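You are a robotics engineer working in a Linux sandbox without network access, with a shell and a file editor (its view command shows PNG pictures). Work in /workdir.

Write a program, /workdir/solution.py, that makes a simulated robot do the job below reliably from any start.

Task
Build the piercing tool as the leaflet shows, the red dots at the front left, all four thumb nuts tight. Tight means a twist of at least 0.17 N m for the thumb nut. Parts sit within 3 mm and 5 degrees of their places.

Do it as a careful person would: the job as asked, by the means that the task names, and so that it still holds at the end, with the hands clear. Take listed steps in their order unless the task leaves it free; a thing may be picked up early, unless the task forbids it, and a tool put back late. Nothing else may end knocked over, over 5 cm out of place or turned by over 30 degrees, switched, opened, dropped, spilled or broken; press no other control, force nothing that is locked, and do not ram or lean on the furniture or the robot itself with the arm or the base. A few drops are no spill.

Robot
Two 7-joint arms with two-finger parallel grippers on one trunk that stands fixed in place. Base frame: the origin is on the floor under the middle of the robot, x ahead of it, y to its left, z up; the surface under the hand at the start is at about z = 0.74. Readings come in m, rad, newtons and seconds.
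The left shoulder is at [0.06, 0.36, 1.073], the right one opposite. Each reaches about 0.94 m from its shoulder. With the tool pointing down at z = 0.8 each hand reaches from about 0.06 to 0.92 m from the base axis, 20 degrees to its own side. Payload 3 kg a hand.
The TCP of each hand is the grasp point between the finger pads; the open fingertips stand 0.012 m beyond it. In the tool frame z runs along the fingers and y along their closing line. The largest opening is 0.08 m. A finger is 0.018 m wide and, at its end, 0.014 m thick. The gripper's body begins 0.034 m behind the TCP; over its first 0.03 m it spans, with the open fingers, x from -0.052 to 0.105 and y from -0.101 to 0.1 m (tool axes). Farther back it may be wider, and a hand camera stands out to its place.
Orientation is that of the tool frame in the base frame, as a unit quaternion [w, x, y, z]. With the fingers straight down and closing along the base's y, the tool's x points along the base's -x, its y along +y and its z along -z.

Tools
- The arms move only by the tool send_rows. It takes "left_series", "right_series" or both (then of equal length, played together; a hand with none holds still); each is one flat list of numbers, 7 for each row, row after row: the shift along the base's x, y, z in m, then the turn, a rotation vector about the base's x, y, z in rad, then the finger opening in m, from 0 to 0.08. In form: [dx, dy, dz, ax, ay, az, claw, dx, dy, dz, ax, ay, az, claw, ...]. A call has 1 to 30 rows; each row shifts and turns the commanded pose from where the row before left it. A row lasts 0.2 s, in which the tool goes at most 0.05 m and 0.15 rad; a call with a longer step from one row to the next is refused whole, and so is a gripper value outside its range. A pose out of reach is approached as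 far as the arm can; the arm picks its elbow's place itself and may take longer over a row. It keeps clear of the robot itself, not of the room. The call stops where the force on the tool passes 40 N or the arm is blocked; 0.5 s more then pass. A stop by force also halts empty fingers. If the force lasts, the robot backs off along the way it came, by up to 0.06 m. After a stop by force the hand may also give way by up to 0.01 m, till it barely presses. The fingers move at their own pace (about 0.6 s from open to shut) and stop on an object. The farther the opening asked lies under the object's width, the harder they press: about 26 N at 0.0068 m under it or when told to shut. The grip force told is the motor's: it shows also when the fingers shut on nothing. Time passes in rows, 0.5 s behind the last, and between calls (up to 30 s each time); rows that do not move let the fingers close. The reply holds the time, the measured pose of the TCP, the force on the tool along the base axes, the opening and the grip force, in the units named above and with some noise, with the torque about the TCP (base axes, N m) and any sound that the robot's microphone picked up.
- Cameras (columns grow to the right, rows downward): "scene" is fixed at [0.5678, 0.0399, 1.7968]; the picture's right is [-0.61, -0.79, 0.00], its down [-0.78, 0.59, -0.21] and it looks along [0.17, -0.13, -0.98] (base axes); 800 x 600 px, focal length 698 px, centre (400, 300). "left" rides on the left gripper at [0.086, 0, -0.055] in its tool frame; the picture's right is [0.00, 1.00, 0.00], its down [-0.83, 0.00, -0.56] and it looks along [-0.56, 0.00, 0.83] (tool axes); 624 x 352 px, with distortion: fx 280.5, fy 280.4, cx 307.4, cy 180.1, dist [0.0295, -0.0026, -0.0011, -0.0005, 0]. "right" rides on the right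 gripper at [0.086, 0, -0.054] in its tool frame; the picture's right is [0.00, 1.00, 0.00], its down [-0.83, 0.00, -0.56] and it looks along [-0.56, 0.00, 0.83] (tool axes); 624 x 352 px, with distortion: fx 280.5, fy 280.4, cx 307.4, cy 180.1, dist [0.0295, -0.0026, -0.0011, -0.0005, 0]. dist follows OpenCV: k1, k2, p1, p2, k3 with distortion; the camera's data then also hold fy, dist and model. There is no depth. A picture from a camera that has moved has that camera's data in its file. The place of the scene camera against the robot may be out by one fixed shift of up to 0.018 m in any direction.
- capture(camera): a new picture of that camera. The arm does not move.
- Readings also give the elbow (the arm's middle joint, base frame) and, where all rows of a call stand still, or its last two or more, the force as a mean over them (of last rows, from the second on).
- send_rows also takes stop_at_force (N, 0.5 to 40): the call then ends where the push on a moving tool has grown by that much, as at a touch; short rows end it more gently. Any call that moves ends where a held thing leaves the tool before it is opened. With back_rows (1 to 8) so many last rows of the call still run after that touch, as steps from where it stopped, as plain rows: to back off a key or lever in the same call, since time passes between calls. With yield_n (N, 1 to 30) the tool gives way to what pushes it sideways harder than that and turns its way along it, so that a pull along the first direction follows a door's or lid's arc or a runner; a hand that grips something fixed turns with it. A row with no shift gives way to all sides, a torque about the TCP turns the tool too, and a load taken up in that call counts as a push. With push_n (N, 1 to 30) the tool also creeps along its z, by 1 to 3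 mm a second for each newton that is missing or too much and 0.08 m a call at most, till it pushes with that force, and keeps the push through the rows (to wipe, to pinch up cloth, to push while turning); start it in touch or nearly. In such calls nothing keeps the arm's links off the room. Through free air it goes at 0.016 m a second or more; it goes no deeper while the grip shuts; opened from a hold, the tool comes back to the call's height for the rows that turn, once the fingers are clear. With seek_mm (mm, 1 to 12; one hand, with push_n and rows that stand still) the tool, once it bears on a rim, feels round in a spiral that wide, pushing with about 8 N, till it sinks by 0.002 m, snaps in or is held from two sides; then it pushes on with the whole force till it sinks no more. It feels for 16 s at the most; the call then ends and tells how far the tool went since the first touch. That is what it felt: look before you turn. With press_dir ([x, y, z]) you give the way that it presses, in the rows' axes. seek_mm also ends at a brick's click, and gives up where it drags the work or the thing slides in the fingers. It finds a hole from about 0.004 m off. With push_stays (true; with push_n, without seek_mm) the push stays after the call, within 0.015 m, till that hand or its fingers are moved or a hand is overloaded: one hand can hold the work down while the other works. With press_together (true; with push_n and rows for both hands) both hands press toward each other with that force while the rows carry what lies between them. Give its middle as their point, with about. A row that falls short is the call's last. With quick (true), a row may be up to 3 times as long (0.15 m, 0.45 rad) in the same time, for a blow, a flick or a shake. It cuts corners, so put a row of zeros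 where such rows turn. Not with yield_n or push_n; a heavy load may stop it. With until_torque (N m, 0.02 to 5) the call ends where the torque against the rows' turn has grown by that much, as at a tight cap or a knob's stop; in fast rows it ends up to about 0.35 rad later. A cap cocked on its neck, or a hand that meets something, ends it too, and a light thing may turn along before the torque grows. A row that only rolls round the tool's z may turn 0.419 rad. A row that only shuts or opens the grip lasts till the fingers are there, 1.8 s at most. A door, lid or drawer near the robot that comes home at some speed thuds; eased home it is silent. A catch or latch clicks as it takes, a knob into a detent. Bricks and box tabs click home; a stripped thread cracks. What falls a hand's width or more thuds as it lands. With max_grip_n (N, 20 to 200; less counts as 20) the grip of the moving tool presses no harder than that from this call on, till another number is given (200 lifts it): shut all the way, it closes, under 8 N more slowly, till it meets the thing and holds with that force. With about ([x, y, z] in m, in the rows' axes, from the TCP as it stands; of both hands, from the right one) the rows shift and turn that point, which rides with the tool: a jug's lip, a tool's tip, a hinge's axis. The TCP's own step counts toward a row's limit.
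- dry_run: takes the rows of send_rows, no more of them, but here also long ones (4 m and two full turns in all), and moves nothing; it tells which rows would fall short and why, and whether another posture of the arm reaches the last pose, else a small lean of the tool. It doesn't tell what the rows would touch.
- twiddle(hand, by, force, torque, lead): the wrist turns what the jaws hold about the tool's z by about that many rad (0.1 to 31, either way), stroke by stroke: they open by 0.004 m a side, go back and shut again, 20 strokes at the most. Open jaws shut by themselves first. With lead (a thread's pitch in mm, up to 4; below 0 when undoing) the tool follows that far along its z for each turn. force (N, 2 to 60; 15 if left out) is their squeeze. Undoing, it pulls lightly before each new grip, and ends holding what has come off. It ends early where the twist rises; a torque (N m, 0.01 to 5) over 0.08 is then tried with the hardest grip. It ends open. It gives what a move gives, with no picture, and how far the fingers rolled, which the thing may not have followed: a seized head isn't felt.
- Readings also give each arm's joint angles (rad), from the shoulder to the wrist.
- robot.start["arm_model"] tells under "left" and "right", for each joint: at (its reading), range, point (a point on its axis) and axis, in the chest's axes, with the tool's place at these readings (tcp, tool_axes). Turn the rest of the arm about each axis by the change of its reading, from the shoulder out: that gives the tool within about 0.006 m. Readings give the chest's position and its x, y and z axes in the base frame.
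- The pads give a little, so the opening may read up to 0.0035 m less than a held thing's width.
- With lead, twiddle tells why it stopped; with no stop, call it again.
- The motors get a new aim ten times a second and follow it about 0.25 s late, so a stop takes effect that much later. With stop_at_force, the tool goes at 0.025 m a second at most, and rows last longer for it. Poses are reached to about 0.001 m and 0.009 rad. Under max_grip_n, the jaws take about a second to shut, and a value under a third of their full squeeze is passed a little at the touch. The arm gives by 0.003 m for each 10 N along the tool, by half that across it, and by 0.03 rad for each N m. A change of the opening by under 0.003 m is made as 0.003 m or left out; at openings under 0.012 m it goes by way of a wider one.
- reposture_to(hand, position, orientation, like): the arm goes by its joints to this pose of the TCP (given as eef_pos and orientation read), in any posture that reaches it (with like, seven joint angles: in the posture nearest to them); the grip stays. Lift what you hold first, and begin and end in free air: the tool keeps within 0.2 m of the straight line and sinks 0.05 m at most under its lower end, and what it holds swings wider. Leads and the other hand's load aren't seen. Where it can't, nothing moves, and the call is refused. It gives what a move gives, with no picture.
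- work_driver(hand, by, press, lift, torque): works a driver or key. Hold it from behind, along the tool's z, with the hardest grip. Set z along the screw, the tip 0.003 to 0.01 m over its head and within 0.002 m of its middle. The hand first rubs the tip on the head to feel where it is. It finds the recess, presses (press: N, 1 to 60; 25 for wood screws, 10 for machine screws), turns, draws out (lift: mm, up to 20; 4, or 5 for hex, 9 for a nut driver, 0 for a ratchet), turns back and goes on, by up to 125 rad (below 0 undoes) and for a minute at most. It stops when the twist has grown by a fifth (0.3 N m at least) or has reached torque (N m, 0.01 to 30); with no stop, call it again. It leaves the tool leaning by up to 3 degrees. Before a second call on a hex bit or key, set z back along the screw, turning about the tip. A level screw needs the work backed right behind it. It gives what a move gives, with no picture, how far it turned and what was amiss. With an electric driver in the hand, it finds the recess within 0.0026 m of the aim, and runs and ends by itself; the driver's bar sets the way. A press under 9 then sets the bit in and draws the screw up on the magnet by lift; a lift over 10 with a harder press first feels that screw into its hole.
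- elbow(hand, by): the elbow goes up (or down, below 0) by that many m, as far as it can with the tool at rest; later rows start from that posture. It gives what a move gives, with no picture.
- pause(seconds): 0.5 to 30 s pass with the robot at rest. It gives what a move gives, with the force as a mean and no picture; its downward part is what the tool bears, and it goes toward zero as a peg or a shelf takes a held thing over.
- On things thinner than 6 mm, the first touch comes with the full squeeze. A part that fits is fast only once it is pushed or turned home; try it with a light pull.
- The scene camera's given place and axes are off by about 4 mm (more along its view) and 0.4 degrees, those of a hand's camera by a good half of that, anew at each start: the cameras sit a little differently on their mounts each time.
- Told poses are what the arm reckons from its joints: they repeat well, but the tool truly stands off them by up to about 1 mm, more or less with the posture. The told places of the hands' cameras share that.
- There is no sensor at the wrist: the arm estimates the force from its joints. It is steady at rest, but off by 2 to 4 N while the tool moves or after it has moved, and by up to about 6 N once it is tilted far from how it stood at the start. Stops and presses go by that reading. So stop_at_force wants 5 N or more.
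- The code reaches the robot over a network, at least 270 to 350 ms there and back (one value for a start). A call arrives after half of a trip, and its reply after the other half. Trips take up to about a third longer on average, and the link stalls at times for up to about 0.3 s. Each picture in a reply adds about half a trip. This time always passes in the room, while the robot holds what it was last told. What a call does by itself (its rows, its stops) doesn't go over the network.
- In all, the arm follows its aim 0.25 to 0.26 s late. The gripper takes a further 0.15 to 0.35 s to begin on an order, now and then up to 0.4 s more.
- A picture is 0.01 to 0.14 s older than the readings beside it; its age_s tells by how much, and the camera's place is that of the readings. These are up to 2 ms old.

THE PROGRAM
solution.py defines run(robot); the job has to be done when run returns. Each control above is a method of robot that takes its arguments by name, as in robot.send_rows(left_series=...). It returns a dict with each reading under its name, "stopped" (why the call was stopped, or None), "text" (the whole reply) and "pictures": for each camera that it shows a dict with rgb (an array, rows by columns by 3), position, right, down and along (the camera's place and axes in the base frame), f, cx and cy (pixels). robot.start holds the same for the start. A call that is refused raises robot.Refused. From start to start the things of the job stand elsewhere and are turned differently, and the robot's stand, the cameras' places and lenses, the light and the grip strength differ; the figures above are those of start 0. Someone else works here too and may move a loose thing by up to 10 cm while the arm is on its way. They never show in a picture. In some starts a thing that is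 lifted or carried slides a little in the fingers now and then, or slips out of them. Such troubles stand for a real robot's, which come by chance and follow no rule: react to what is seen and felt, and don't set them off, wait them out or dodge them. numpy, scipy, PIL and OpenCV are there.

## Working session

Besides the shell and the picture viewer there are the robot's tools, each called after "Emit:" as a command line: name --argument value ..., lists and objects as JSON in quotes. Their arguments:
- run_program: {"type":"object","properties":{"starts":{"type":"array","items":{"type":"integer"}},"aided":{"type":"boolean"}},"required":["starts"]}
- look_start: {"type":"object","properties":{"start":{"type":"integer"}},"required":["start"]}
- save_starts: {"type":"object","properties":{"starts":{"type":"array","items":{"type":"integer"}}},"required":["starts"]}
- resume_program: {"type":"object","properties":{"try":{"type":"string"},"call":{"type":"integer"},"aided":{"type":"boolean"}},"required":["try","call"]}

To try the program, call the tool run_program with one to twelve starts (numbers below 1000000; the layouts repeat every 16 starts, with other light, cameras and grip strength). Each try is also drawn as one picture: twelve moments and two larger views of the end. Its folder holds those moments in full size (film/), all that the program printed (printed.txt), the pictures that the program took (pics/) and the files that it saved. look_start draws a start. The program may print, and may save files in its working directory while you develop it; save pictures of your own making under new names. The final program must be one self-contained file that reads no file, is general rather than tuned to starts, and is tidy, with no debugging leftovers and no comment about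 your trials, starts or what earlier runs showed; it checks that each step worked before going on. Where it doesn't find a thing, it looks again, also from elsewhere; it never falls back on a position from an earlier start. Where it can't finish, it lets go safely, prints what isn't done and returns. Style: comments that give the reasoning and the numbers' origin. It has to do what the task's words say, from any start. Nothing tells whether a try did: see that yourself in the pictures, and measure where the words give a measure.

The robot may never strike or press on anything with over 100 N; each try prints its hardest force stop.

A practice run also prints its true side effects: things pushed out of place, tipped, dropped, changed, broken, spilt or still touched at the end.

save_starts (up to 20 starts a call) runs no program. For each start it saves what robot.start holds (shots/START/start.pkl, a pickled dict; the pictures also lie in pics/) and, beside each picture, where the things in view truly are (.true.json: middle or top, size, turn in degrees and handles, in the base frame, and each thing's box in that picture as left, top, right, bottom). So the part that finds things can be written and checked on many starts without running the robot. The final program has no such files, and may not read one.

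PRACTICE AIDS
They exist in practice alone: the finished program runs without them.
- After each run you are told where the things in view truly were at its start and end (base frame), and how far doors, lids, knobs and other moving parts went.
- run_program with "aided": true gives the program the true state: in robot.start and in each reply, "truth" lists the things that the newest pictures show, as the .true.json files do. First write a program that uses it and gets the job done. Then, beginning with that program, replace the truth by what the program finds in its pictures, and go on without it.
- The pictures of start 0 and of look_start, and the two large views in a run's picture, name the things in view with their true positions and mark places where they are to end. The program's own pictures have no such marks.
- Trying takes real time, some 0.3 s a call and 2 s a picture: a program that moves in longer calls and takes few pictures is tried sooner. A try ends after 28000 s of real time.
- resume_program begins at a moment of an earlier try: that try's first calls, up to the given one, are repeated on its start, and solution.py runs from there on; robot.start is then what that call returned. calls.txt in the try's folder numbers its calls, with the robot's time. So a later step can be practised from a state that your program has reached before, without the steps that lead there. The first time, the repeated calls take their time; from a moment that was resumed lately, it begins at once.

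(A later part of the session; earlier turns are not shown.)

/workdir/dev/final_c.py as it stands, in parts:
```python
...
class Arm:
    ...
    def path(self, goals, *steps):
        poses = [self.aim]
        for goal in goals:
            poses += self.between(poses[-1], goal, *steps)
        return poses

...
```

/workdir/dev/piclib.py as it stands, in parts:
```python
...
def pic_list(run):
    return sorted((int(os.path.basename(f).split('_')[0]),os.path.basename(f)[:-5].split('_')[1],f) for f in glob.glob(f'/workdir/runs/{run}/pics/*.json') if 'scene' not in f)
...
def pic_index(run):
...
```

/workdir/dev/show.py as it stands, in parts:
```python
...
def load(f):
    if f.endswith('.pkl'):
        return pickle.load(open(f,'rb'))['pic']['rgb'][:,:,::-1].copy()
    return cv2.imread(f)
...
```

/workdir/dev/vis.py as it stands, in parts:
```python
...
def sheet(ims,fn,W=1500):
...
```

Emit:
run_program --starts '[181,182,183,184,185,186]'

```text
start 181: the program ran to its end; ended at 1866 s after 817 calls; force stops 0; side effects: none; picture: runs/077_start181/film.png
truly, at the start (base frame, m): bolster middle [0.766, -0.135, 0.796], turned -104.0 degrees; die plate middle [0.901, -0.229, 0.747], turned -110.0 degrees; small die button middle [0.815, 0.198, 0.751], turned -90.0 degrees; small punch middle [0.879, 0.109, 0.773], turned -86.0 degrees; medium die button middle [0.816, 0.088, 0.751], turned -80.0 degrees; medium punch middle [0.883, 0.059, 0.773], turned -86.0 degrees; large die button middle [0.791, 0.03, 0.751], turned -57.0 degrees; large punch middle [0.876, 0.159, 0.773], turned -86.0 degrees; spacer middle [0.748, 0.092, 0.746], turned -101.0 degrees; spacer middle [0.584, 0.05, 0.746], turned -55.0 degrees; stripper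 plate middle [0.766, -0.374, 0.745], turned -121.0 degrees; die spring middle [0.691, 0.173, 0.77], turned -113.0 degrees; die spring middle [0.785, 0.25, 0.77], turned -63.0 degrees; punch holder middle [0.726, -0.511, 0.761], turned 15.0 degrees; backing plate middle [0.626, -0.361, 0.75], turned -109.0 degrees; thumb nut middle [0.667, -0.008, 0.747], turned -77.0 degrees
truly, at the end (base frame, m): bolster middle [0.704, -0.029, 0.796], turned -87.0 degrees; die plate middle [0.704, -0.029, 0.772], turned -87.0 degrees; small punch middle [0.703, -0.003, 0.823], turned 23.0 degrees; medium punch middle [0.704, -0.027, 0.823], turned 8.0 degrees; large punch middle [0.705, -0.054, 0.823], turned -23.0 degrees; spacer middle [0.702, 0.023, 0.785], turned -91.0 degrees; spacer middle [0.706, -0.081, 0.785], turned 65.0 degrees; stripper plate middle [0.704, -0.028, 0.796], turned -88.0 degrees; die spring middle [0.698, 0.071, 0.795], turned -124.0 degrees; die spring middle [0.709, -0.127, 0.795], turned 127.0 degrees; punch holder middle [0.704, -0.029, 0.847], turned -88.0 degrees; backing plate middle [0.704, -0.029, 0.85], turned -88.0 degrees; thumb nut middle [0.706, -0.081, 0.808], turned 31.0 degrees; thumb nut middle [0.702, 0.023, 0.867], turned 1.0 degrees; thumb nut middle [0.701, 0.023, 0.808], turned -13.0 degrees; thumb nut middle [0.706, -0.081, 0.867], turned 8.0 degrees
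in place: die plate
in place: small die button
in place: medium die button
in place: large die button
in place: left spacer
in place: right spacer
in place: stripper plate
in place: lower left thumb nut
in place: lower right thumb nut
in place: left die spring
in place: right die spring
in place: punch holder
in place: small punch
in place: medium punch
in place: large punch
in place: backing plate
in place: upper left thumb nut
in place: upper right thumb nut
all is built

start 182: the program ran to its end; ended at 1917 s after 864 calls; force stops 0; side effects: none; picture: runs/077_start182/film.png
truly, at the start (base frame, m): bolster middle [0.773, -0.11, 0.796], turned -73.0 degrees; die plate middle [0.93, -0.307, 0.747], turned -87.0 degrees; small die button middle [0.753, 0.143, 0.751], turned -58.0 degrees; small punch middle [0.911, 0.161, 0.773], turned -127.0 degrees; medium die button middle [0.803, 0.048, 0.751], turned -101.0 degrees; medium punch middle [0.881, 0.121, 0.773], turned -127.0 degrees; large die button middle [0.648, 0.003, 0.751], turned -87.0 degrees; large punch middle [0.941, 0.201, 0.773], turned -127.0 degrees; spacer middle [0.804, 0.11, 0.746], turned -88.0 degrees; spacer middle [0.697, 0.073, 0.746], turned -91.0 degrees; stripper plate middle [0.816, -0.345, 0.745], turned -82.0 degrees; die spring middle [0.598, 0.227, 0.77], turned -76.0 degrees; die spring middle [0.741, 0.232, 0.77], turned -110.0 degrees; punch holder middle [0.751, -0.479, 0.761], turned 2.0 degrees; backing plate middle [0.713, -0.339, 0.75], turned -87.0 degrees; thumb nut middle [0.614, -0.041, 0.747], turned -74.0 degrees
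truly, at the end (base frame, m): bolster middle [0.692, -0.052, 0.796], turned -87.0 degrees; die plate middle [0.692, -0.051, 0.772], turned -87.0 degrees; small punch middle [0.691, -0.026, 0.823], turned -40.0 degrees; medium punch middle [0.692, -0.05, 0.823], turned -57.0 degrees; large punch middle [0.694, -0.077, 0.823], turned 113.0 degrees; spacer middle [0.689, 0.0, 0.785], turned -107.0 degrees; spacer middle [0.695, -0.104, 0.785], turned 40.0 degrees; stripper plate middle [0.692, -0.051, 0.796], turned -87.0 degrees; die spring middle [0.687, 0.048, 0.795], turned -85.0 degrees; die spring middle [0.698, -0.15, 0.795], turned 86.0 degrees; punch holder middle [0.692, -0.052, 0.847], turned -87.0 degrees; backing plate middle [0.692, -0.052, 0.85], turned -87.0 degrees; thumb nut middle [0.695, -0.103, 0.808], turned 52.0 degrees; thumb nut middle [0.689, 0.0, 0.867], turned 12.0 degrees; thumb nut middle [0.689, 0.0, 0.808], turned -9.0 degrees; thumb nut middle [0.695, -0.104, 0.867], turned 12.0 degrees
setback: the large die button does not show where it should be
in place: die plate
in place: small die button
in place: medium die button
in place: large die button
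in place: left spacer
in place: right spacer
in place: stripper plate
in place: lower left thumb nut
in place: lower right thumb nut
in place: left die spring
in place: right die spring
in place: punch holder
in place: small punch
in place: medium punch
in place: large punch
in place: backing plate
in place: upper left thumb nut
in place: upper right thumb nut
all is built

start 183: the program ran to its end; ended at 1790 s after 790 calls; force stops 0; side effects: none; picture: runs/077_start183/film.png
truly, at the start (base frame, m): bolster middle [0.797, -0.103, 0.796], turned -61.0 degrees; die plate middle [0.868, -0.315, 0.747], turned -84.0 degrees; small die button middle [0.672, 0.067, 0.751], turned -92.0 degrees; small punch middle [0.868, 0.134, 0.773], turned -96.0 degrees; medium die button middle [0.744, 0.095, 0.751], turned -89.0 degrees; medium punch middle [0.863, 0.085, 0.773], turned -96.0 degrees; large die button middle [0.771, 0.136, 0.751], turned -56.0 degrees; large punch middle [0.873, 0.184, 0.773], turned -96.0 degrees; spacer middle [0.735, 0.048, 0.746], turned -110.0 degrees; spacer middle [0.665, 0.158, 0.746], turned -89.0 degrees; stripper plate middle [0.763, -0.317, 0.745], turned -110.0 degrees; die spring middle [0.653, 0.107, 0.77], turned -93.0 degrees; die spring middle [0.8, 0.252, 0.77], turned -95.0 degrees; punch holder middle [0.821, -0.483, 0.761], turned -18.0 degrees; backing plate middle [0.639, -0.307, 0.75], turned -87.0 degrees; thumb nut middle [0.622, -0.025, 0.747], turned -62.0 degrees
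truly, at the end (base frame, m): bolster middle [0.694, -0.049, 0.796], turned -88.0 degrees; die plate middle [0.694, -0.05, 0.772], turned -88.0 degrees; small punch middle [0.694, -0.023, 0.823], turned -4.0 degrees; medium punch middle [0.694, -0.047, 0.823], turned -15.0 degrees; large punch middle [0.695, -0.075, 0.823], turned -36.0 degrees; spacer middle [0.695, -0.101, 0.785], turned 159.0 degrees; stripper plate middle [0.694, -0.05, 0.796], turned -89.0 degrees; die spring middle [0.692, 0.05, 0.795], turned -94.0 degrees; die spring middle [0.696, -0.148, 0.795], turned 114.0 degrees; punch holder middle [0.694, -0.049, 0.847], turned -89.0 degrees; backing plate middle [0.694, -0.05, 0.85], turned -89.0 degrees; thumb nut middle [0.693, 0.003, 0.808], turned -92.0 degrees; thumb nut middle [0.695, -0.101, 0.808], turned -123.0 degrees; thumb nut middle [0.695, -0.101, 0.867], turned -21.0 degrees; thumb nut middle [0.693, 0.003, 0.867], turned 157.0 degrees
in place: die plate
in place: small die button
in place: medium die button
in place: large die button
in place: left spacer
in place: right spacer
in place: stripper plate
in place: lower left thumb nut
in place: lower right thumb nut
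in place: left die spring
in place: right die spring
in place: punch holder
in place: small punch
in place: medium punch
in place: large punch
in place: backing plate
in place: upper left thumb nut
in place: upper right thumb nut
all is built

start 184: the program ran to its end; ended at 1828 s after 813 calls; force stops 0; side effects: none; picture: runs/077_start184/film.png
truly, at the start (base frame, m): bolster middle [0.755, -0.094, 0.796], turned -100.0 degrees; die plate middle [0.895, -0.211, 0.747], turned -103.0 degrees; small die button middle [0.673, 0.057, 0.751], turned -58.0 degrees; small punch middle [0.88, 0.047, 0.773], turned -101.0 degrees; medium die button middle [0.79, 0.077, 0.751], turned -89.0 degrees; medium punch middle [0.87, -0.002, 0.773], turned -101.0 degrees; large die button middle [0.812, 0.126, 0.751], turned -95.0 degrees; large punch middle [0.89, 0.096, 0.773], turned -101.0 degrees; spacer middle [0.754, 0.123, 0.746], turned -99.0 degrees; spacer middle [0.647, 0.131, 0.746], turned -77.0 degrees; stripper plate middle [0.77, -0.367, 0.745], turned -94.0 degrees; die spring middle [0.834, 0.2, 0.77], turned -51.0 degrees; die spring middle [0.708, 0.175, 0.77], turned -114.0 degrees; punch holder middle [0.776, -0.514, 0.761], turned -19.0 degrees; backing plate middle [0.642, -0.36, 0.75], turned -101.0 degrees; thumb nut middle [0.618, -0.129, 0.747], turned -68.0 degrees
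truly, at the end (base frame, m): bolster middle [0.691, -0.048, 0.796], turned -86.0 degrees; die plate middle [0.691, -0.048, 0.772], turned -86.0 degrees; small punch middle [0.69, -0.022, 0.823], turned -3.0 degrees; medium punch middle [0.692, -0.046, 0.823], turned -26.0 degrees; large punch middle [0.693, -0.073, 0.823], turned -45.0 degrees; spacer middle [0.694, -0.1, 0.785], turned 83.0 degrees; stripper plate middle [0.691, -0.049, 0.796], turned -86.0 degrees; die spring middle [0.697, -0.146, 0.795], turned -141.0 degrees; die spring middle [0.684, 0.051, 0.795], turned -124.0 degrees; punch holder middle [0.691, -0.048, 0.847], turned -87.0 degrees; backing plate middle [0.691, -0.049, 0.85], turned -87.0 degrees; thumb nut middle [0.688, 0.004, 0.808], turned 39.0 degrees; thumb nut middle [0.695, -0.1, 0.808], turned 1.0 degrees; thumb nut middle [0.695, -0.1, 0.867], turned 25.0 degrees; thumb nut middle [0.688, 0.003, 0.867], turned -30.0 degrees
in place: die plate
in place: small die button
in place: medium die button
in place: large die button
in place: left spacer
in place: right spacer
in place: stripper plate
in place: lower left thumb nut
in place: lower right thumb nut
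in place: left die spring
in place: right die spring
in place: punch holder
in place: small punch
in place: medium punch
setback: what was held has slipped out
in place: large punch
in place: backing plate
in place: upper left thumb nut
in place: upper right thumb nut
all is built

start 185: the program ran to its end; ended at 1860 s after 812 calls; force stops 0; side effects: none; picture: runs/077_start185/film.png
truly, at the start (base frame, m): bolster middle [0.823, -0.123, 0.796], turned -83.0 degrees; die plate middle [0.923, -0.347, 0.747], turned -82.0 degrees; small die button middle [0.776, 0.069, 0.751], turned -101.0 degrees; small punch middle [0.898, 0.128, 0.773], turned -73.0 degrees; medium die button middle [0.702, 0.015, 0.751], turned -99.0 degrees; medium punch middle [0.912, 0.08, 0.773], turned -73.0 degrees; large die button middle [0.82, 0.151, 0.751], turned -66.0 degrees; large punch middle [0.883, 0.176, 0.773], turned -73.0 degrees; spacer middle [0.624, 0.012, 0.746], turned -57.0 degrees; spacer middle [0.741, 0.131, 0.746], turned -56.0 degrees; stripper plate middle [0.854, -0.338, 0.745], turned -87.0 degrees; die spring middle [0.709, 0.257, 0.77], turned -119.0 degrees; die spring middle [0.647, 0.223, 0.77], turned -64.0 degrees; punch holder middle [0.793, -0.51, 0.761], turned 24.0 degrees; backing plate middle [0.666, -0.351, 0.75], turned -111.0 degrees; thumb nut middle [0.621, -0.144, 0.747], turned -99.0 degrees
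truly, at the end (base frame, m): bolster middle [0.69, -0.051, 0.796], turned -86.0 degrees; die plate middle [0.691, -0.051, 0.772], turned -86.0 degrees; small punch middle [0.688, -0.025, 0.823], turned 6.0 degrees; medium punch middle [0.69, -0.049, 0.823], turned 9.0 degrees; large punch middle [0.692, -0.076, 0.823], turned -25.0 degrees; spacer middle [0.694, -0.103, 0.785], turned 63.0 degrees; stripper plate middle [0.69, -0.051, 0.796], turned -85.0 degrees; die spring middle [0.698, -0.148, 0.795], turned 81.0 degrees; die spring middle [0.683, 0.048, 0.795], turned -73.0 degrees; punch holder middle [0.69, -0.051, 0.847], turned -86.0 degrees; backing plate middle [0.69, -0.051, 0.85], turned -86.0 degrees; thumb nut middle [0.686, 0.001, 0.808], turned 4.0 degrees; thumb nut middle [0.686, 0.001, 0.867], turned 70.0 degrees; thumb nut middle [0.694, -0.103, 0.867], turned -29.0 degrees; thumb nut middle [0.694, -0.103, 0.808], turned -51.0 degrees
in place: die plate
in place: small die button
in place: medium die button
in place: large die button
in place: left spacer
in place: right spacer
in place: stripper plate
in place: lower left thumb nut
in place: lower right thumb nut
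in place: left die spring
in place: right die spring
in place: punch holder
in place: small punch
in place: medium punch
in place: large punch
in place: backing plate
in place: upper left thumb nut
in place: upper right thumb nut
all is built

start 186: the program ran to its end; ended at 1794 s after 789 calls; force stops 0; side effects: none; picture: runs/077_start186/film.png
truly, at the start (base frame, m): bolster middle [0.77, -0.12, 0.796], turned -105.0 degrees; die plate middle [0.923, -0.286, 0.747], turned -101.0 degrees; small die button middle [0.673, 0.108, 0.751], turned -85.0 degrees; small punch middle [0.885, 0.131, 0.773], turned -57.0 degrees; medium die button middle [0.784, 0.11, 0.751], turned -120.0 degrees; medium punch middle [0.913, 0.09, 0.773], turned -57.0 degrees; large die button middle [0.718, 0.164, 0.751], turned -85.0 degrees; large punch middle [0.858, 0.173, 0.773], turned -57.0 degrees; spacer middle [0.717, 0.072, 0.746], turned -83.0 degrees; spacer middle [0.667, 0.01, 0.746], turned -77.0 degrees; stripper plate middle [0.785, -0.385, 0.745], turned -84.0 degrees; die spring middle [0.589, 0.144, 0.77], turned -123.0 degrees; die spring middle [0.662, 0.176, 0.77], turned -89.0 degrees; punch holder middle [0.701, -0.51, 0.761], turned 3.0 degrees; backing plate middle [0.634, -0.342, 0.75], turned -89.0 degrees; thumb nut middle [0.628, -0.032, 0.747], turned -89.0 degrees
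truly, at the end (base frame, m): bolster middle [0.693, -0.049, 0.796], turned -88.0 degrees; die plate middle [0.693, -0.049, 0.772], turned -88.0 degrees; small punch middle [0.692, -0.023, 0.823], turned 53.0 degrees; medium punch middle [0.693, -0.047, 0.823], turned 23.0 degrees; large punch middle [0.693, -0.074, 0.823], turned -78.0 degrees; spacer middle [0.691, 0.003, 0.785], turned 35.0 degrees; spacer middle [0.694, -0.101, 0.785], turned 32.0 degrees; stripper plate middle [0.693, -0.049, 0.796], turned -88.0 degrees; die spring middle [0.696, -0.148, 0.795], turned 86.0 degrees; die spring middle [0.689, 0.05, 0.795], turned -101.0 degrees; punch holder middle [0.693, -0.049, 0.847], turned -88.0 degrees; backing plate middle [0.693, -0.05, 0.85], turned -88.0 degrees; thumb nut middle [0.691, 0.003, 0.867], turned 22.0 degrees; thumb nut middle [0.691, 0.003, 0.808], turned 12.0 degrees; thumb nut middle [0.694, -0.101, 0.808], turned -41.0 degrees; thumb nut middle [0.694, -0.101, 0.867], turned 12.0 degrees
in place: die plate
in place: small die button
in place: medium die button
in place: large die button
in place: left spacer
in place: right spacer
in place: stripper plate
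in place: lower left thumb nut
in place: lower right thumb nut
in place: left die spring
in place: right die spring
in place: punch holder
in place: small punch
in place: medium punch
in place: large punch
in place: backing plate
in place: upper left thumb nut
in place: upper right thumb nut
all is built
```

```bash
cd /workdir && md5sum solution.py dev/final_c.py && wc -l solution.py && ls runs | tail -12
```

```text
1336353bd653c8072d10a69bbe5968ba  solution.py
1336353bd653c8072d10a69bbe5968ba  dev/final_c.py
2384 solution.py
076_start165
076_start168
076_start169
076_start170
076_start171
076_start173
077_start181
077_start182
077_start183
077_start184
077_start185
077_start186
```

Emit:
run_program --starts '[187,188,189,190,191,192]'

```text
start 187: the program ran to its end; ended at 2749 s after 1298 calls; force stops 0; side effects: none; picture: runs/078_start187/film.png
truly, at the start (base frame, m): bolster middle [0.814, -0.12, 0.796], turned -68.0 degrees; die plate middle [0.903, -0.364, 0.747], turned -97.0 degrees; small die button middle [0.804, 0.129, 0.751], turned -85.0 degrees; small punch middle [0.907, 0.131, 0.773], turned -85.0 degrees; medium die button middle [0.685, 0.008, 0.751], turned -66.0 degrees; medium punch middle [0.911, 0.081, 0.773], turned -85.0 degrees; large die button middle [0.83, 0.076, 0.751], turned -99.0 degrees; large punch middle [0.902, 0.181, 0.773], turned -85.0 degrees; spacer middle [0.625, 0.023, 0.746], turned -124.0 degrees; spacer middle [0.802, 0.172, 0.746], turned -75.0 degrees; stripper plate middle [0.774, -0.353, 0.745], turned -121.0 degrees; die spring middle [0.603, 0.117, 0.77], turned -106.0 degrees; die spring middle [0.711, 0.205, 0.77], turned -65.0 degrees; punch holder middle [0.821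, -0.503, 0.761], turned -4.0 degrees; backing plate middle [0.657, -0.345, 0.75], turned -106.0 degrees; thumb nut middle [0.62, -0.031, 0.747], turned -85.0 degrees
truly, at the end (base frame, m): bolster middle [0.691, -0.051, 0.796], turned -85.0 degrees; die plate middle [0.691, -0.051, 0.772], turned -85.0 degrees; small punch middle [0.689, -0.025, 0.823], turned 3.0 degrees; medium punch middle [0.691, -0.049, 0.823], turned 24.0 degrees; large punch middle [0.693, -0.076, 0.823], turned -22.0 degrees; spacer middle [0.695, -0.103, 0.785], turned -24.0 degrees; stripper plate middle [0.691, -0.052, 0.796], turned -86.0 degrees; die spring middle [0.683, 0.048, 0.795], turned -106.0 degrees; die spring middle [0.698, -0.149, 0.795], turned 144.0 degrees; punch holder middle [0.691, -0.051, 0.847], turned -86.0 degrees; backing plate middle [0.691, -0.051, 0.85], turned -85.0 degrees; thumb nut middle [0.695, -0.103, 0.808], turned -122.0 degrees; thumb nut middle [0.695, -0.103, 0.867], turned -44.0 degrees; thumb nut middle [0.687, 0.0, 0.867], turned 13.0 degrees; thumb nut middle [0.687, 0.001, 0.808], turned -82.0 degrees
setback: what was held has slipped out
in place: die plate
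setback: what was held has slipped out
setback: the small die button does not show where it should be
setback: the small die button does not show where it should be
in place: small die button
in place: medium die button
in place: large die button
in place: left spacer
in place: right spacer
in place: stripper plate
in place: lower left thumb nut
in place: lower right thumb nut
in place: left die spring
in place: right die spring
in place: punch holder
in place: small punch
setback: what was held has slipped out
in place: medium punch
in place: large punch
in place: backing plate
in place: upper left thumb nut
in place: upper right thumb nut
all is built

start 188: the program ran to its end; ended at 2141 s after 997 calls; force stops 0; side effects: none; picture: runs/078_start188/film.png
truly, at the start (base frame, m): bolster middle [0.822, -0.121, 0.796], turned -95.0 degrees; die plate middle [0.891, -0.337, 0.747], turned -60.0 degrees; small die button middle [0.745, 0.057, 0.751], turned -80.0 degrees; small punch middle [0.927, 0.138, 0.773], turned -100.0 degrees; medium die button middle [0.651, 0.07, 0.751], turned -79.0 degrees; medium punch middle [0.918, 0.088, 0.773], turned -100.0 degrees; large die button middle [0.767, 0.125, 0.751], turned -56.0 degrees; large punch middle [0.936, 0.187, 0.773], turned -100.0 degrees; spacer middle [0.798, 0.072, 0.746], turned -92.0 degrees; spacer middle [0.618, 0.033, 0.746], turned -109.0 degrees; stripper plate middle [0.775, -0.334, 0.745], turned -92.0 degrees; die spring middle [0.631, 0.225, 0.77], turned -71.0 degrees; die spring middle [0.71, 0.188, 0.77], turned -94.0 degrees; punch holder middle [0.798, -0.466, 0.761], turned -10.0 degrees; backing plate middle [0.692, -0.308, 0.75], turned -110.0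 degrees; thumb nut middle [0.614, -0.166, 0.747], turned -71.0 degrees
truly, at the end (base frame, m): bolster middle [0.697, -0.048, 0.796], turned -90.0 degrees; die plate middle [0.697, -0.048, 0.772], turned -90.0 degrees; small punch middle [0.697, -0.022, 0.823], turned -22.0 degrees; medium punch middle [0.697, -0.046, 0.823], turned -36.0 degrees; large punch middle [0.697, -0.073, 0.823], turned -43.0 degrees; spacer middle [0.697, -0.1, 0.785], turned -122.0 degrees; stripper plate middle [0.697, -0.048, 0.796], turned -90.0 degrees; die spring middle [0.698, -0.146, 0.795], turned 129.0 degrees; die spring middle [0.696, 0.052, 0.795], turned -104.0 degrees; punch holder middle [0.697, -0.048, 0.847], turned -90.0 degrees; backing plate middle [0.697, -0.048, 0.85], turned -90.0 degrees; thumb nut middle [0.697, -0.1, 0.867], turned -55.0 degrees; thumb nut middle [0.697, -0.1, 0.808], turned 48.0 degrees; thumb nut middle [0.697, 0.004, 0.808], turned -47.0 degrees; thumb nut middle [0.697, 0.004, 0.867], turned 2.0 degrees
in place: die plate
in place: small die button
in place: medium die button
in place: large die button
in place: left spacer
in place: right spacer
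in place: stripper plate
setback: what was held has slipped out
in place: lower left thumb nut
in place: lower right thumb nut
in place: left die spring
in place: right die spring
in place: punch holder
in place: small punch
in place: medium punch
in place: large punch
setback: what was held has slipped out
in place: backing plate
in place: upper left thumb nut
in place: upper right thumb nut
all is built

start 189: the program ran to its end; ended at 1787 s after 792 calls; force stops 0; side effects: none; picture: runs/078_start189/film.png
truly, at the start (base frame, m): bolster middle [0.819, -0.12, 0.796], turned -98.0 degrees; die plate middle [0.904, -0.352, 0.747], turned -60.0 degrees; small die button middle [0.668, 0.15, 0.751], turned -86.0 degrees; small punch middle [0.876, 0.114, 0.773], turned -107.0 degrees; medium die button middle [0.653, 0.038, 0.751], turned -123.0 degrees; medium punch middle [0.861, 0.066, 0.773], turned -107.0 degrees; large die button middle [0.719, 0.003, 0.751], turned -101.0 degrees; large punch middle [0.891, 0.162, 0.773], turned -107.0 degrees; spacer middle [0.769, 0.059, 0.746], turned -68.0 degrees; spacer middle [0.755, 0.108, 0.746], turned -81.0 degrees; stripper plate middle [0.764, -0.365, 0.745], turned -57.0 degrees; die spring middle [0.681, 0.214, 0.77], turned -66.0 degrees; die spring middle [0.761, 0.23, 0.77], turned -99.0 degrees; punch holder middle [0.676, -0.474, 0.761], turned 2.0 degrees; backing plate middle [0.615, -0.343, 0.75], turned -91.0 degrees; thumb nut middle [0.694, -0.038, 0.747], turned -81.0 degrees
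truly, at the end (base frame, m): bolster middle [0.708, -0.028, 0.796], turned -90.0 degrees; die plate middle [0.708, -0.028, 0.772], turned -90.0 degrees; small punch middle [0.708, -0.002, 0.823], turned -18.0 degrees; medium punch middle [0.708, -0.026, 0.823], turned -17.0 degrees; large punch middle [0.708, -0.053, 0.823], turned -38.0 degrees; spacer middle [0.707, -0.08, 0.785], turned 162.0 degrees; stripper plate middle [0.707, -0.028, 0.796], turned -90.0 degrees; die spring middle [0.708, 0.071, 0.795], turned -76.0 degrees; die spring middle [0.708, -0.126, 0.795], turned 101.0 degrees; punch holder middle [0.708, -0.028, 0.847], turned -90.0 degrees; backing plate middle [0.708, -0.028, 0.85], turned -90.0 degrees; thumb nut middle [0.708, 0.024, 0.867], turned 14.0 degrees; thumb nut middle [0.708, 0.024, 0.808], turned -156.0 degrees; thumb nut middle [0.708, -0.08, 0.808], turned 32.0 degrees; thumb nut middle [0.707, -0.08, 0.867], turned -34.0 degrees
in place: die plate
in place: small die button
in place: medium die button
in place: large die button
in place: left spacer
in place: right spacer
in place: stripper plate
in place: lower left thumb nut
in place: lower right thumb nut
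in place: left die spring
in place: right die spring
in place: punch holder
in place: small punch
in place: medium punch
in place: large punch
in place: backing plate
in place: upper left thumb nut
in place: upper right thumb nut
all is built

start 190: the program ran to its end; ended at 2479 s after 1141 calls; force stops 0; side effects: none; picture: runs/078_start190/film.png
truly, at the start (base frame, m): bolster middle [0.754, -0.14, 0.796], turned -89.0 degrees; die plate middle [0.884, -0.254, 0.747], turned -86.0 degrees; small die button middle [0.729, 0.209, 0.751], turned -82.0 degrees; small punch middle [0.861, 0.035, 0.773], turned -99.0 degrees; medium die button middle [0.785, 0.033, 0.751], turned -123.0 degrees; medium punch middle [0.854, -0.014, 0.773], turned -99.0 degrees; large die button middle [0.661, 0.031, 0.751], turned -66.0 degrees; large punch middle [0.869, 0.085, 0.773], turned -99.0 degrees; spacer middle [0.615, 0.014, 0.746], turned -94.0 degrees; spacer middle [0.603, 0.103, 0.746], turned -69.0 degrees; stripper plate middle [0.802, -0.343, 0.745], turned -77.0 degrees; die spring middle [0.603, 0.149, 0.77], turned -99.0 degrees; die spring middle [0.693, 0.169, 0.77], turned -97.0 degrees; punch holder middle [0.76, -0.493, 0.761], turned 17.0 degrees; backing plate middle [0.594, -0.335, 0.75], turned -89.0 degrees; thumb nut middle [0.615, -0.069, 0.747], turned -115.0 degrees
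truly, at the end (base frame, m): bolster middle [0.703, -0.027, 0.796], turned -88.0 degrees; die plate middle [0.704, -0.028, 0.772], turned -88.0 degrees; small punch middle [0.703, -0.002, 0.823], turned -1.0 degrees; medium punch middle [0.703, -0.026, 0.823], turned -18.0 degrees; large punch middle [0.704, -0.053, 0.823], turned -40.0 degrees; spacer middle [0.705, -0.08, 0.785], turned 71.0 degrees; stripper plate middle [0.704, -0.028, 0.796], turned -88.0 degrees; die spring middle [0.706, -0.125, 0.795], turned 110.0 degrees; die spring middle [0.699, 0.072, 0.795], turned -106.0 degrees; punch holder middle [0.703, -0.028, 0.847], turned -88.0 degrees; backing plate middle [0.703, -0.028, 0.85], turned -88.0 degrees; thumb nut middle [0.705, -0.079, 0.808], turned -16.0 degrees; thumb nut middle [0.705, -0.08, 0.867], turned 16.0 degrees; thumb nut middle [0.702, 0.025, 0.808], turned -27.0 degrees; thumb nut middle [0.702, 0.024, 0.867], turned -3.0 degrees
in place: die plate
in place: small die button
in place: medium die button
setback: the large die button does not show on its seat
setback: the fingers met something on the way to the large die button
setback: what was held has slipped out
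in place: large die button
in place: left spacer
in place: right spacer
in place: stripper plate
in place: lower left thumb nut
in place: lower right thumb nut
in place: left die spring
in place: right die spring
in place: punch holder
in place: small punch
in place: medium punch
in place: large punch
in place: backing plate
in place: upper left thumb nut
in place: upper right thumb nut
all is built

start 191: the program ran to its end; ended at 2244 s after 995 calls; force stops 0; side effects: none; picture: runs/078_start191/film.png
truly, at the start (base frame, m): bolster middle [0.806, -0.112, 0.796], turned -115.0 degrees; die plate middle [0.89, -0.319, 0.747], turned -121.0 degrees; small die button middle [0.768, 0.169, 0.751], turned -76.0 degrees; small punch middle [0.865, 0.146, 0.773], turned -116.0 degrees; medium die button middle [0.759, 0.055, 0.751], turned -88.0 degrees; medium punch middle [0.844, 0.101, 0.773], turned -116.0 degrees; large die button middle [0.767, 0.105, 0.751], turned -99.0 degrees; large punch middle [0.887, 0.191, 0.773], turned -116.0 degrees; spacer middle [0.681, 0.054, 0.746], turned -81.0 degrees; spacer middle [0.684, 0.143, 0.746], turned -107.0 degrees; stripper plate middle [0.741, -0.355, 0.745], turned -91.0 degrees; die spring middle [0.601, 0.14, 0.77], turned -108.0 degrees; die spring middle [0.674, 0.205, 0.77], turned -101.0 degrees; punch holder middle [0.87, -0.492, 0.761], turned 12.0 degrees; backing plate middle [0.617, -0.34, 0.75], turned -91.0 degrees; thumb nut middle [0.596, -0.07, 0.747], turned -84.0 degrees
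truly, at the end (base frame, m): bolster middle [0.68, -0.049, 0.796], turned -85.0 degrees; die plate middle [0.68, -0.049, 0.772], turned -85.0 degrees; small punch middle [0.677, -0.023, 0.823], turned -17.0 degrees; medium punch middle [0.68, -0.047, 0.823], turned -7.0 degrees; large punch middle [0.682, -0.074, 0.823], turned -44.0 degrees; spacer middle [0.684, -0.101, 0.785], turned 3.0 degrees; stripper plate middle [0.679, -0.049, 0.796], turned -85.0 degrees; die spring middle [0.688, -0.147, 0.795], turned 112.0 degrees; die spring middle [0.671, 0.05, 0.795], turned -111.0 degrees; punch holder middle [0.68, -0.049, 0.847], turned -85.0 degrees; backing plate middle [0.68, -0.049, 0.85], turned -85.0 degrees; thumb nut middle [0.684, -0.101, 0.808], turned 17.0 degrees; thumb nut middle [0.675, 0.003, 0.808], turned 68.0 degrees; thumb nut middle [0.675, 0.003, 0.867], turned -11.0 degrees; thumb nut middle [0.684, -0.101, 0.867], turned -16.0 degrees
setback: what was held has slipped out
setback: what was held has slipped out
in place: die plate
in place: small die button
in place: medium die button
in place: large die button
in place: left spacer
in place: right spacer
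setback: what was held has slipped out
in place: stripper plate
in place: lower left thumb nut
in place: lower right thumb nut
in place: left die spring
in place: right die spring
in place: punch holder
in place: small punch
in place: medium punch
in place: large punch
in place: backing plate
in place: upper left thumb nut
in place: upper right thumb nut
all is built

start 192: the program ran to its end; ended at 1781 s after 754 calls; force stops 0; side effects: none; picture: runs/078_start192/film.png
truly, at the start (base frame, m): bolster middle [0.793, -0.109, 0.796], turned -82.0 degrees; die plate middle [0.901, -0.27, 0.747], turned -92.0 degrees; small die button middle [0.678, 0.186, 0.751], turned -86.0 degrees; small punch middle [0.881, 0.172, 0.773], turned -118.0 degrees; medium die button middle [0.754, 0.067, 0.751], turned -124.0 degrees; medium punch middle [0.857, 0.128, 0.773], turned -118.0 degrees; large die button middle [0.782, 0.107, 0.751], turned -69.0 degrees; large punch middle [0.904, 0.216, 0.773], turned -118.0 degrees; spacer middle [0.608, -0.054, 0.746], turned -90.0 degrees; spacer middle [0.679, 0.127, 0.746], turned -55.0 degrees; stripper plate middle [0.75, -0.371, 0.745], turned -88.0 degrees; die spring middle [0.624, 0.12, 0.77], turned -118.0 degrees; die spring middle [0.719, 0.175, 0.77], turned -81.0 degrees; punch holder middle [0.767, -0.509, 0.761], turned -16.0 degrees; backing plate middle [0.654, -0.356, 0.75], turned -126.0 degrees; thumb nut middle [0.703, -0.031, 0.747], turned -60.0 degrees
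truly, at the end (base frame, m): bolster middle [0.696, -0.048, 0.796], turned -91.0 degrees; die plate middle [0.696, -0.048, 0.772], turned -91.0 degrees; small punch middle [0.696, -0.022, 0.823], turned -28.0 degrees; medium punch middle [0.696, -0.046, 0.823], turned -29.0 degrees; large punch middle [0.695, -0.073, 0.823], turned -60.0 degrees; spacer middle [0.694, -0.1, 0.785], turned 26.0 degrees; stripper plate middle [0.695, -0.047, 0.796], turned -91.0 degrees; die spring middle [0.696, 0.05, 0.795], turned -121.0 degrees; die spring middle [0.693, -0.146, 0.795], turned 120.0 degrees; punch holder middle [0.696, -0.048, 0.847], turned -91.0 degrees; backing plate middle [0.695, -0.047, 0.85], turned -91.0 degrees; thumb nut middle [0.694, -0.1, 0.867], turned 101.0 degrees; thumb nut middle [0.697, 0.004, 0.808], turned -40.0 degrees; thumb nut middle [0.697, 0.004, 0.867], turned -14.0 degrees; thumb nut middle [0.695, -0.1, 0.808], turned -35.0 degrees
in place: die plate
in place: small die button
in place: medium die button
in place: large die button
in place: left spacer
in place: right spacer
in place: stripper plate
in place: lower left thumb nut
in place: lower right thumb nut
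in place: left die spring
in place: right die spring
in place: punch holder
in place: small punch
in place: medium punch
in place: large punch
in place: backing plate
in place: upper left thumb nut
in place: upper right thumb nut
all is built
```

View /workdir/runs/078_start190/film.png

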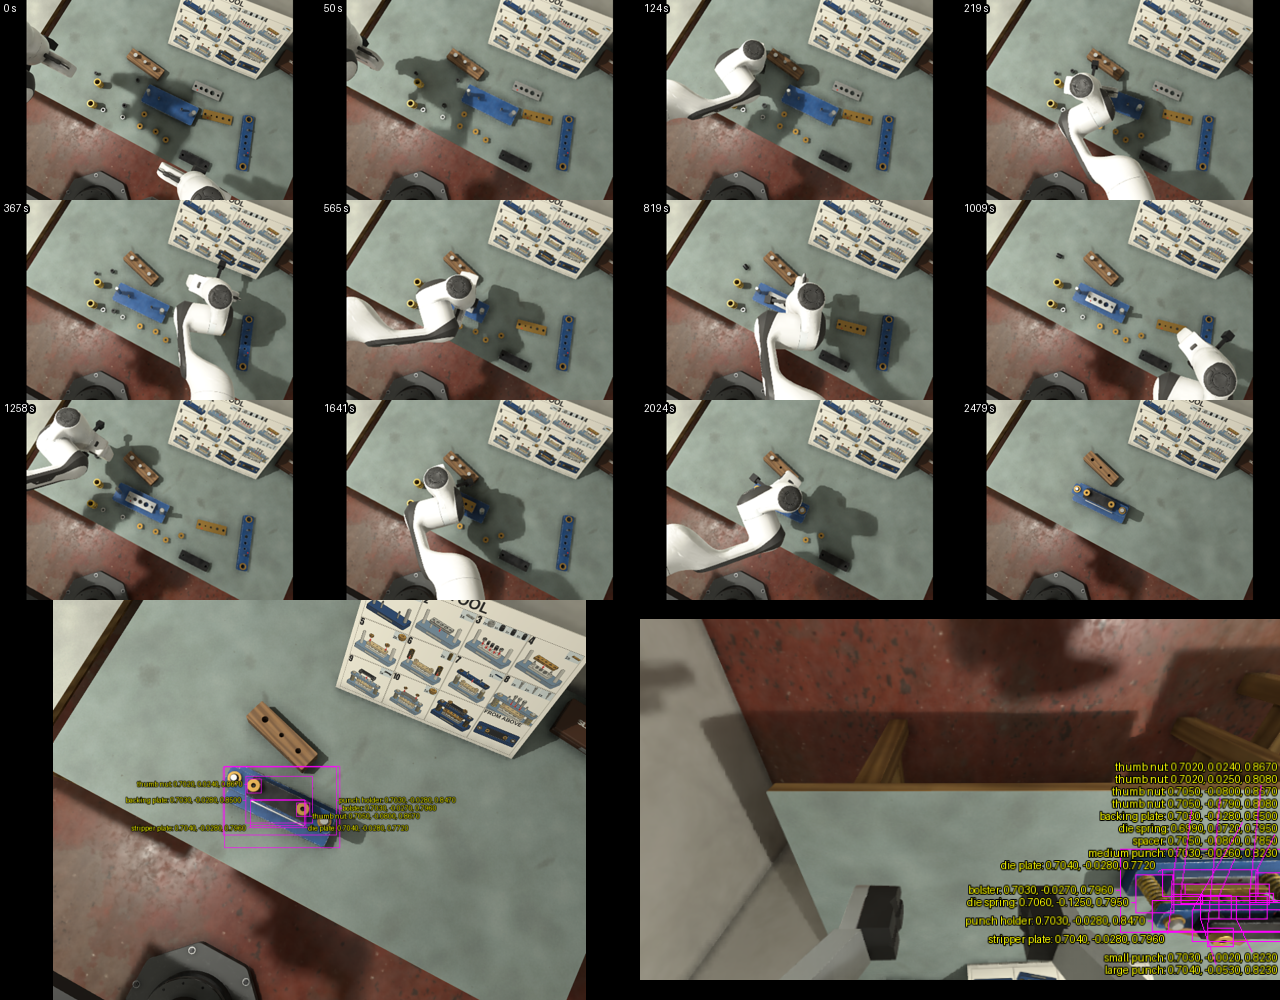

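```bash
cd /workdir && cat dev/piclib.py && ls runs/078_start190 && ls runs/078_start190/pics | wc -l && ls runs/078_start190/pics | head -8 && head -30 runs/078_start190/calls.txt
```

```text
exec(open('/workdir/dev/lib.py').read())
import json
CAM=frame((86,0,-55),turn(turn_vector(np.column_stack([(0,1,0),(-0.83,0,-0.56),(-0.56,0,0.83)]))))
def pic_list(run):
    return sorted((int(os.path.basename(f).split('_')[0]),os.path.basename(f)[:-5].split('_')[1],f) for f in glob.glob(f'/workdir/runs/{run}/pics/*.json') if 'scene' not in f)
def pic_view(entry,job,opening=80):
    n,side,f=entry; d=json.load(open(f)); d['rgb']=cv2.imread(f[:-5]+'.png')[...,::-1]
    cam=frame(1000*np.array(d['position']),np.column_stack([d['right'],d['down'],d['along']]))
    v=View(d,getattr(job,side).mount,cam@inverse(CAM),opening); v.n=n; return v
def pic_views(run,lo,hi,job): return [pic_view(e,job) for e in pic_list(run) if lo<=e[0]<=hi]
def pic_index(run):
    out=[];high=[]
    for n,side,f in pic_list(run):
        p=np.round(1000*np.array(json.load(open(f))['position'])).astype(int)
        if p[2]>975: high.append(n); continue
        if high: out.append(f'<{len(high)} high {high[0]}-{high[-1]}>'); high=[]
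        out.append(f'{n}{side[0]}:{p[0]},{p[1]},{p[2]}')
    if high: out.append(f'<{len(high)} high {high[0]}-{high[-1]}>')
    return ' '.join(out)
def pic_sheet(run,ns,sc=1):
    L={e[0]:e for e in pic_list(run)}
    ims=[]
    for n in ns:
        im=np.ascontiguousarray(cv2.resize(cv2.imread(L[n][2][:-5]+'.png'),None,fx=sc,fy=sc,interpolation=cv2.INTER_CUBIC)[::-1,::-1])
        cv2.putText(im,str(n),(5,im.shape[0]-8),0,0.7,(0,0,255),2); ims.append(im)
    sheet(ims)
calls.txt
film
film.png
pics
printed.txt
solution.py
400
000_left.json
000_left.png
000_right.json
000_right.png
000_scene.json
000_scene.png
004_right.json
004_right.png
1 3.0 s send_rows
2 5.1 s send_rows
3 5.5 s capture
4 8.1 s send_rows
5 8.5 s capture
6 10.9 s send_rows
7 11.3 s capture
8 13.3 s send_rows
9 13.7 s capture
10 14.9 s send_rows
11 18.4 s send_rows
12 18.8 s capture
13 20.8 s send_rows
14 21.1 s capture
15 24.5 s send_rows
16 25.5 s send_rows
17 25.9 s capture
18 28.2 s send_rows
19 29.2 s send_rows
20 29.6 s capture
21 30.8 s send_rows
22 33.7 s send_rows
23 34.0 s capture
24 35.3 s send_rows
25 37.3 s send_rows
26 38.4 s send_rows
27 38.8 s capture
28 44.8 s send_rows
29 47.8 s send_rows
30 49.6 s send_rows
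```

```bash
cd /workdir && cat > /tmp/ix.py <<'E'
exec(open('/workdir/dev/piclib.py').read())
print(pic_index('078_start192'))
E
python3 /tmp/ix.py; sed -n '/def sheet/,/^def /p' dev/lib.py | head -20
```

```text
<21 high 0-62> 66l:727,147,844 77l:738,233,827 85l:738,233,856 91r:628,-74,839 100r:586,-74,821 108r:586,-75,854 113r:607,-223,840 122r:571,-232,821 130r:571,-232,854 135r:626,-146,839 145r:657,-283,822 153r:658,-284,854 158r:842,29,939 167r:804,57,938 174l:682,-42,923 183l:630,5,922 188r:804,-193,923 197r:765,-214,924 202l:658,133,923 210l:675,142,923 215r:754,-216,924 224r:710,-230,925 228r:964,-264,879 242r:895,-272,884 247r:824,-349,860 257r:694,-117,909 263r:695,-118,880 268l:748,199,862 277l:685,48,882 286l:685,50,883 310l:738,233,845 319l:669,35,863 326l:670,35,867 350l:708,150,846 360l:682,11,862 371l:684,13,865 396l:544,1,838 405l:670,84,890 414l:670,87,871 418l:732,191,839 426l:643,-32,886 434l:642,-32,871 439r:752,-449,852 450r:695,-122,901 457r:694,-123,896 461r:658,-284,838 470r:766,-46,887 479r:766,-47,902 510r:766,-47,902 514r:595,-283,840 524r:763,-151,888 534r:763,-152,904 565r:763,-151,901 569l:594,198,881 579l:669,130,973 588l:663,130,897 592l:684,238,900 <1 high 601-601> 609l:747,-190,917 615r:848,-531,840 626r:638,-131,930 632r:696,-133,920 636l:940,161,915 <1 high 644-644> 650l:707,40,960 654l:925,115,906 <1 high 664-664> 671l:709,25,950 675l:964,214,916 <1 high 684-684> 690l:725,-19,961 696r:602,-426,842 705r:694,-132,949 712r:694,-135,937 716r:544,-216,840 724r:766,-47,947 733r:764,-47,957 763r:764,-46,960 766r:519,-19,840 775r:761,-151,946 785r:761,-151,961 813r:762,-152,959
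def sheet(ims,fn='/workdir/v/a.png',W=1900):
    rows=[];cur=[];w=0
    for im in ims:
        im=im[:,:W]
        if w+im.shape[1]>W and cur: rows.append(cur);cur=[];w=0
        cur.append(im);w+=im.shape[1]
    rows.append(cur); out=[]; W=max(sum(i.shape[1] for i in r) for r in rows)
    for r in rows:
        H=max(i.shape[0] for i in r); o=np.zeros((H,W,3),np.uint8); x=0
        for i in r: o[:i.shape[0],x:x+i.shape[1]]=i; x+=i.shape[1]
        out.append(o)
    cv2.imwrite(fn,np.vstack(out))
class FakeRobot:
    class Refused(Exception): pass
    def __init__(s): s.start=pickle.load(open('/workdir/shots/0/start.pkl','rb'))
def load_look(f,M=None):
```

```bash
cd /workdir && cat > /tmp/ix.py <<'E'
exec(open('/workdir/dev/piclib.py').read())
import re
runs=sorted(os.path.basename(r) for r in glob.glob('/workdir/runs/07[78]_*'))
ims=[]
for run in runs:
    L=pic_list(run)
    P=[(n,s,np.array(json.load(open(f))['position'])*1000,f) for n,s,f in L]
    # the last close look of the left hand at z~871 is the check of the second spacer
    c=[p for p in P if 868<p[2][2]<874 and 600<p[2][0]<780 and -220<p[2][1]<120]
    n,s,p,f=c[-1]
    im=np.ascontiguousarray(cv2.imread(f[:-5]+'.png')[::-1,::-1])
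    cv2.putText(im,f'{run} {n}{s}',(5,im.shape[0]-8),0,0.7,(0,0,255),2); ims.append(im)
sheet(ims)
E
python3 /tmp/ix.py
```

```text
(no output)
```

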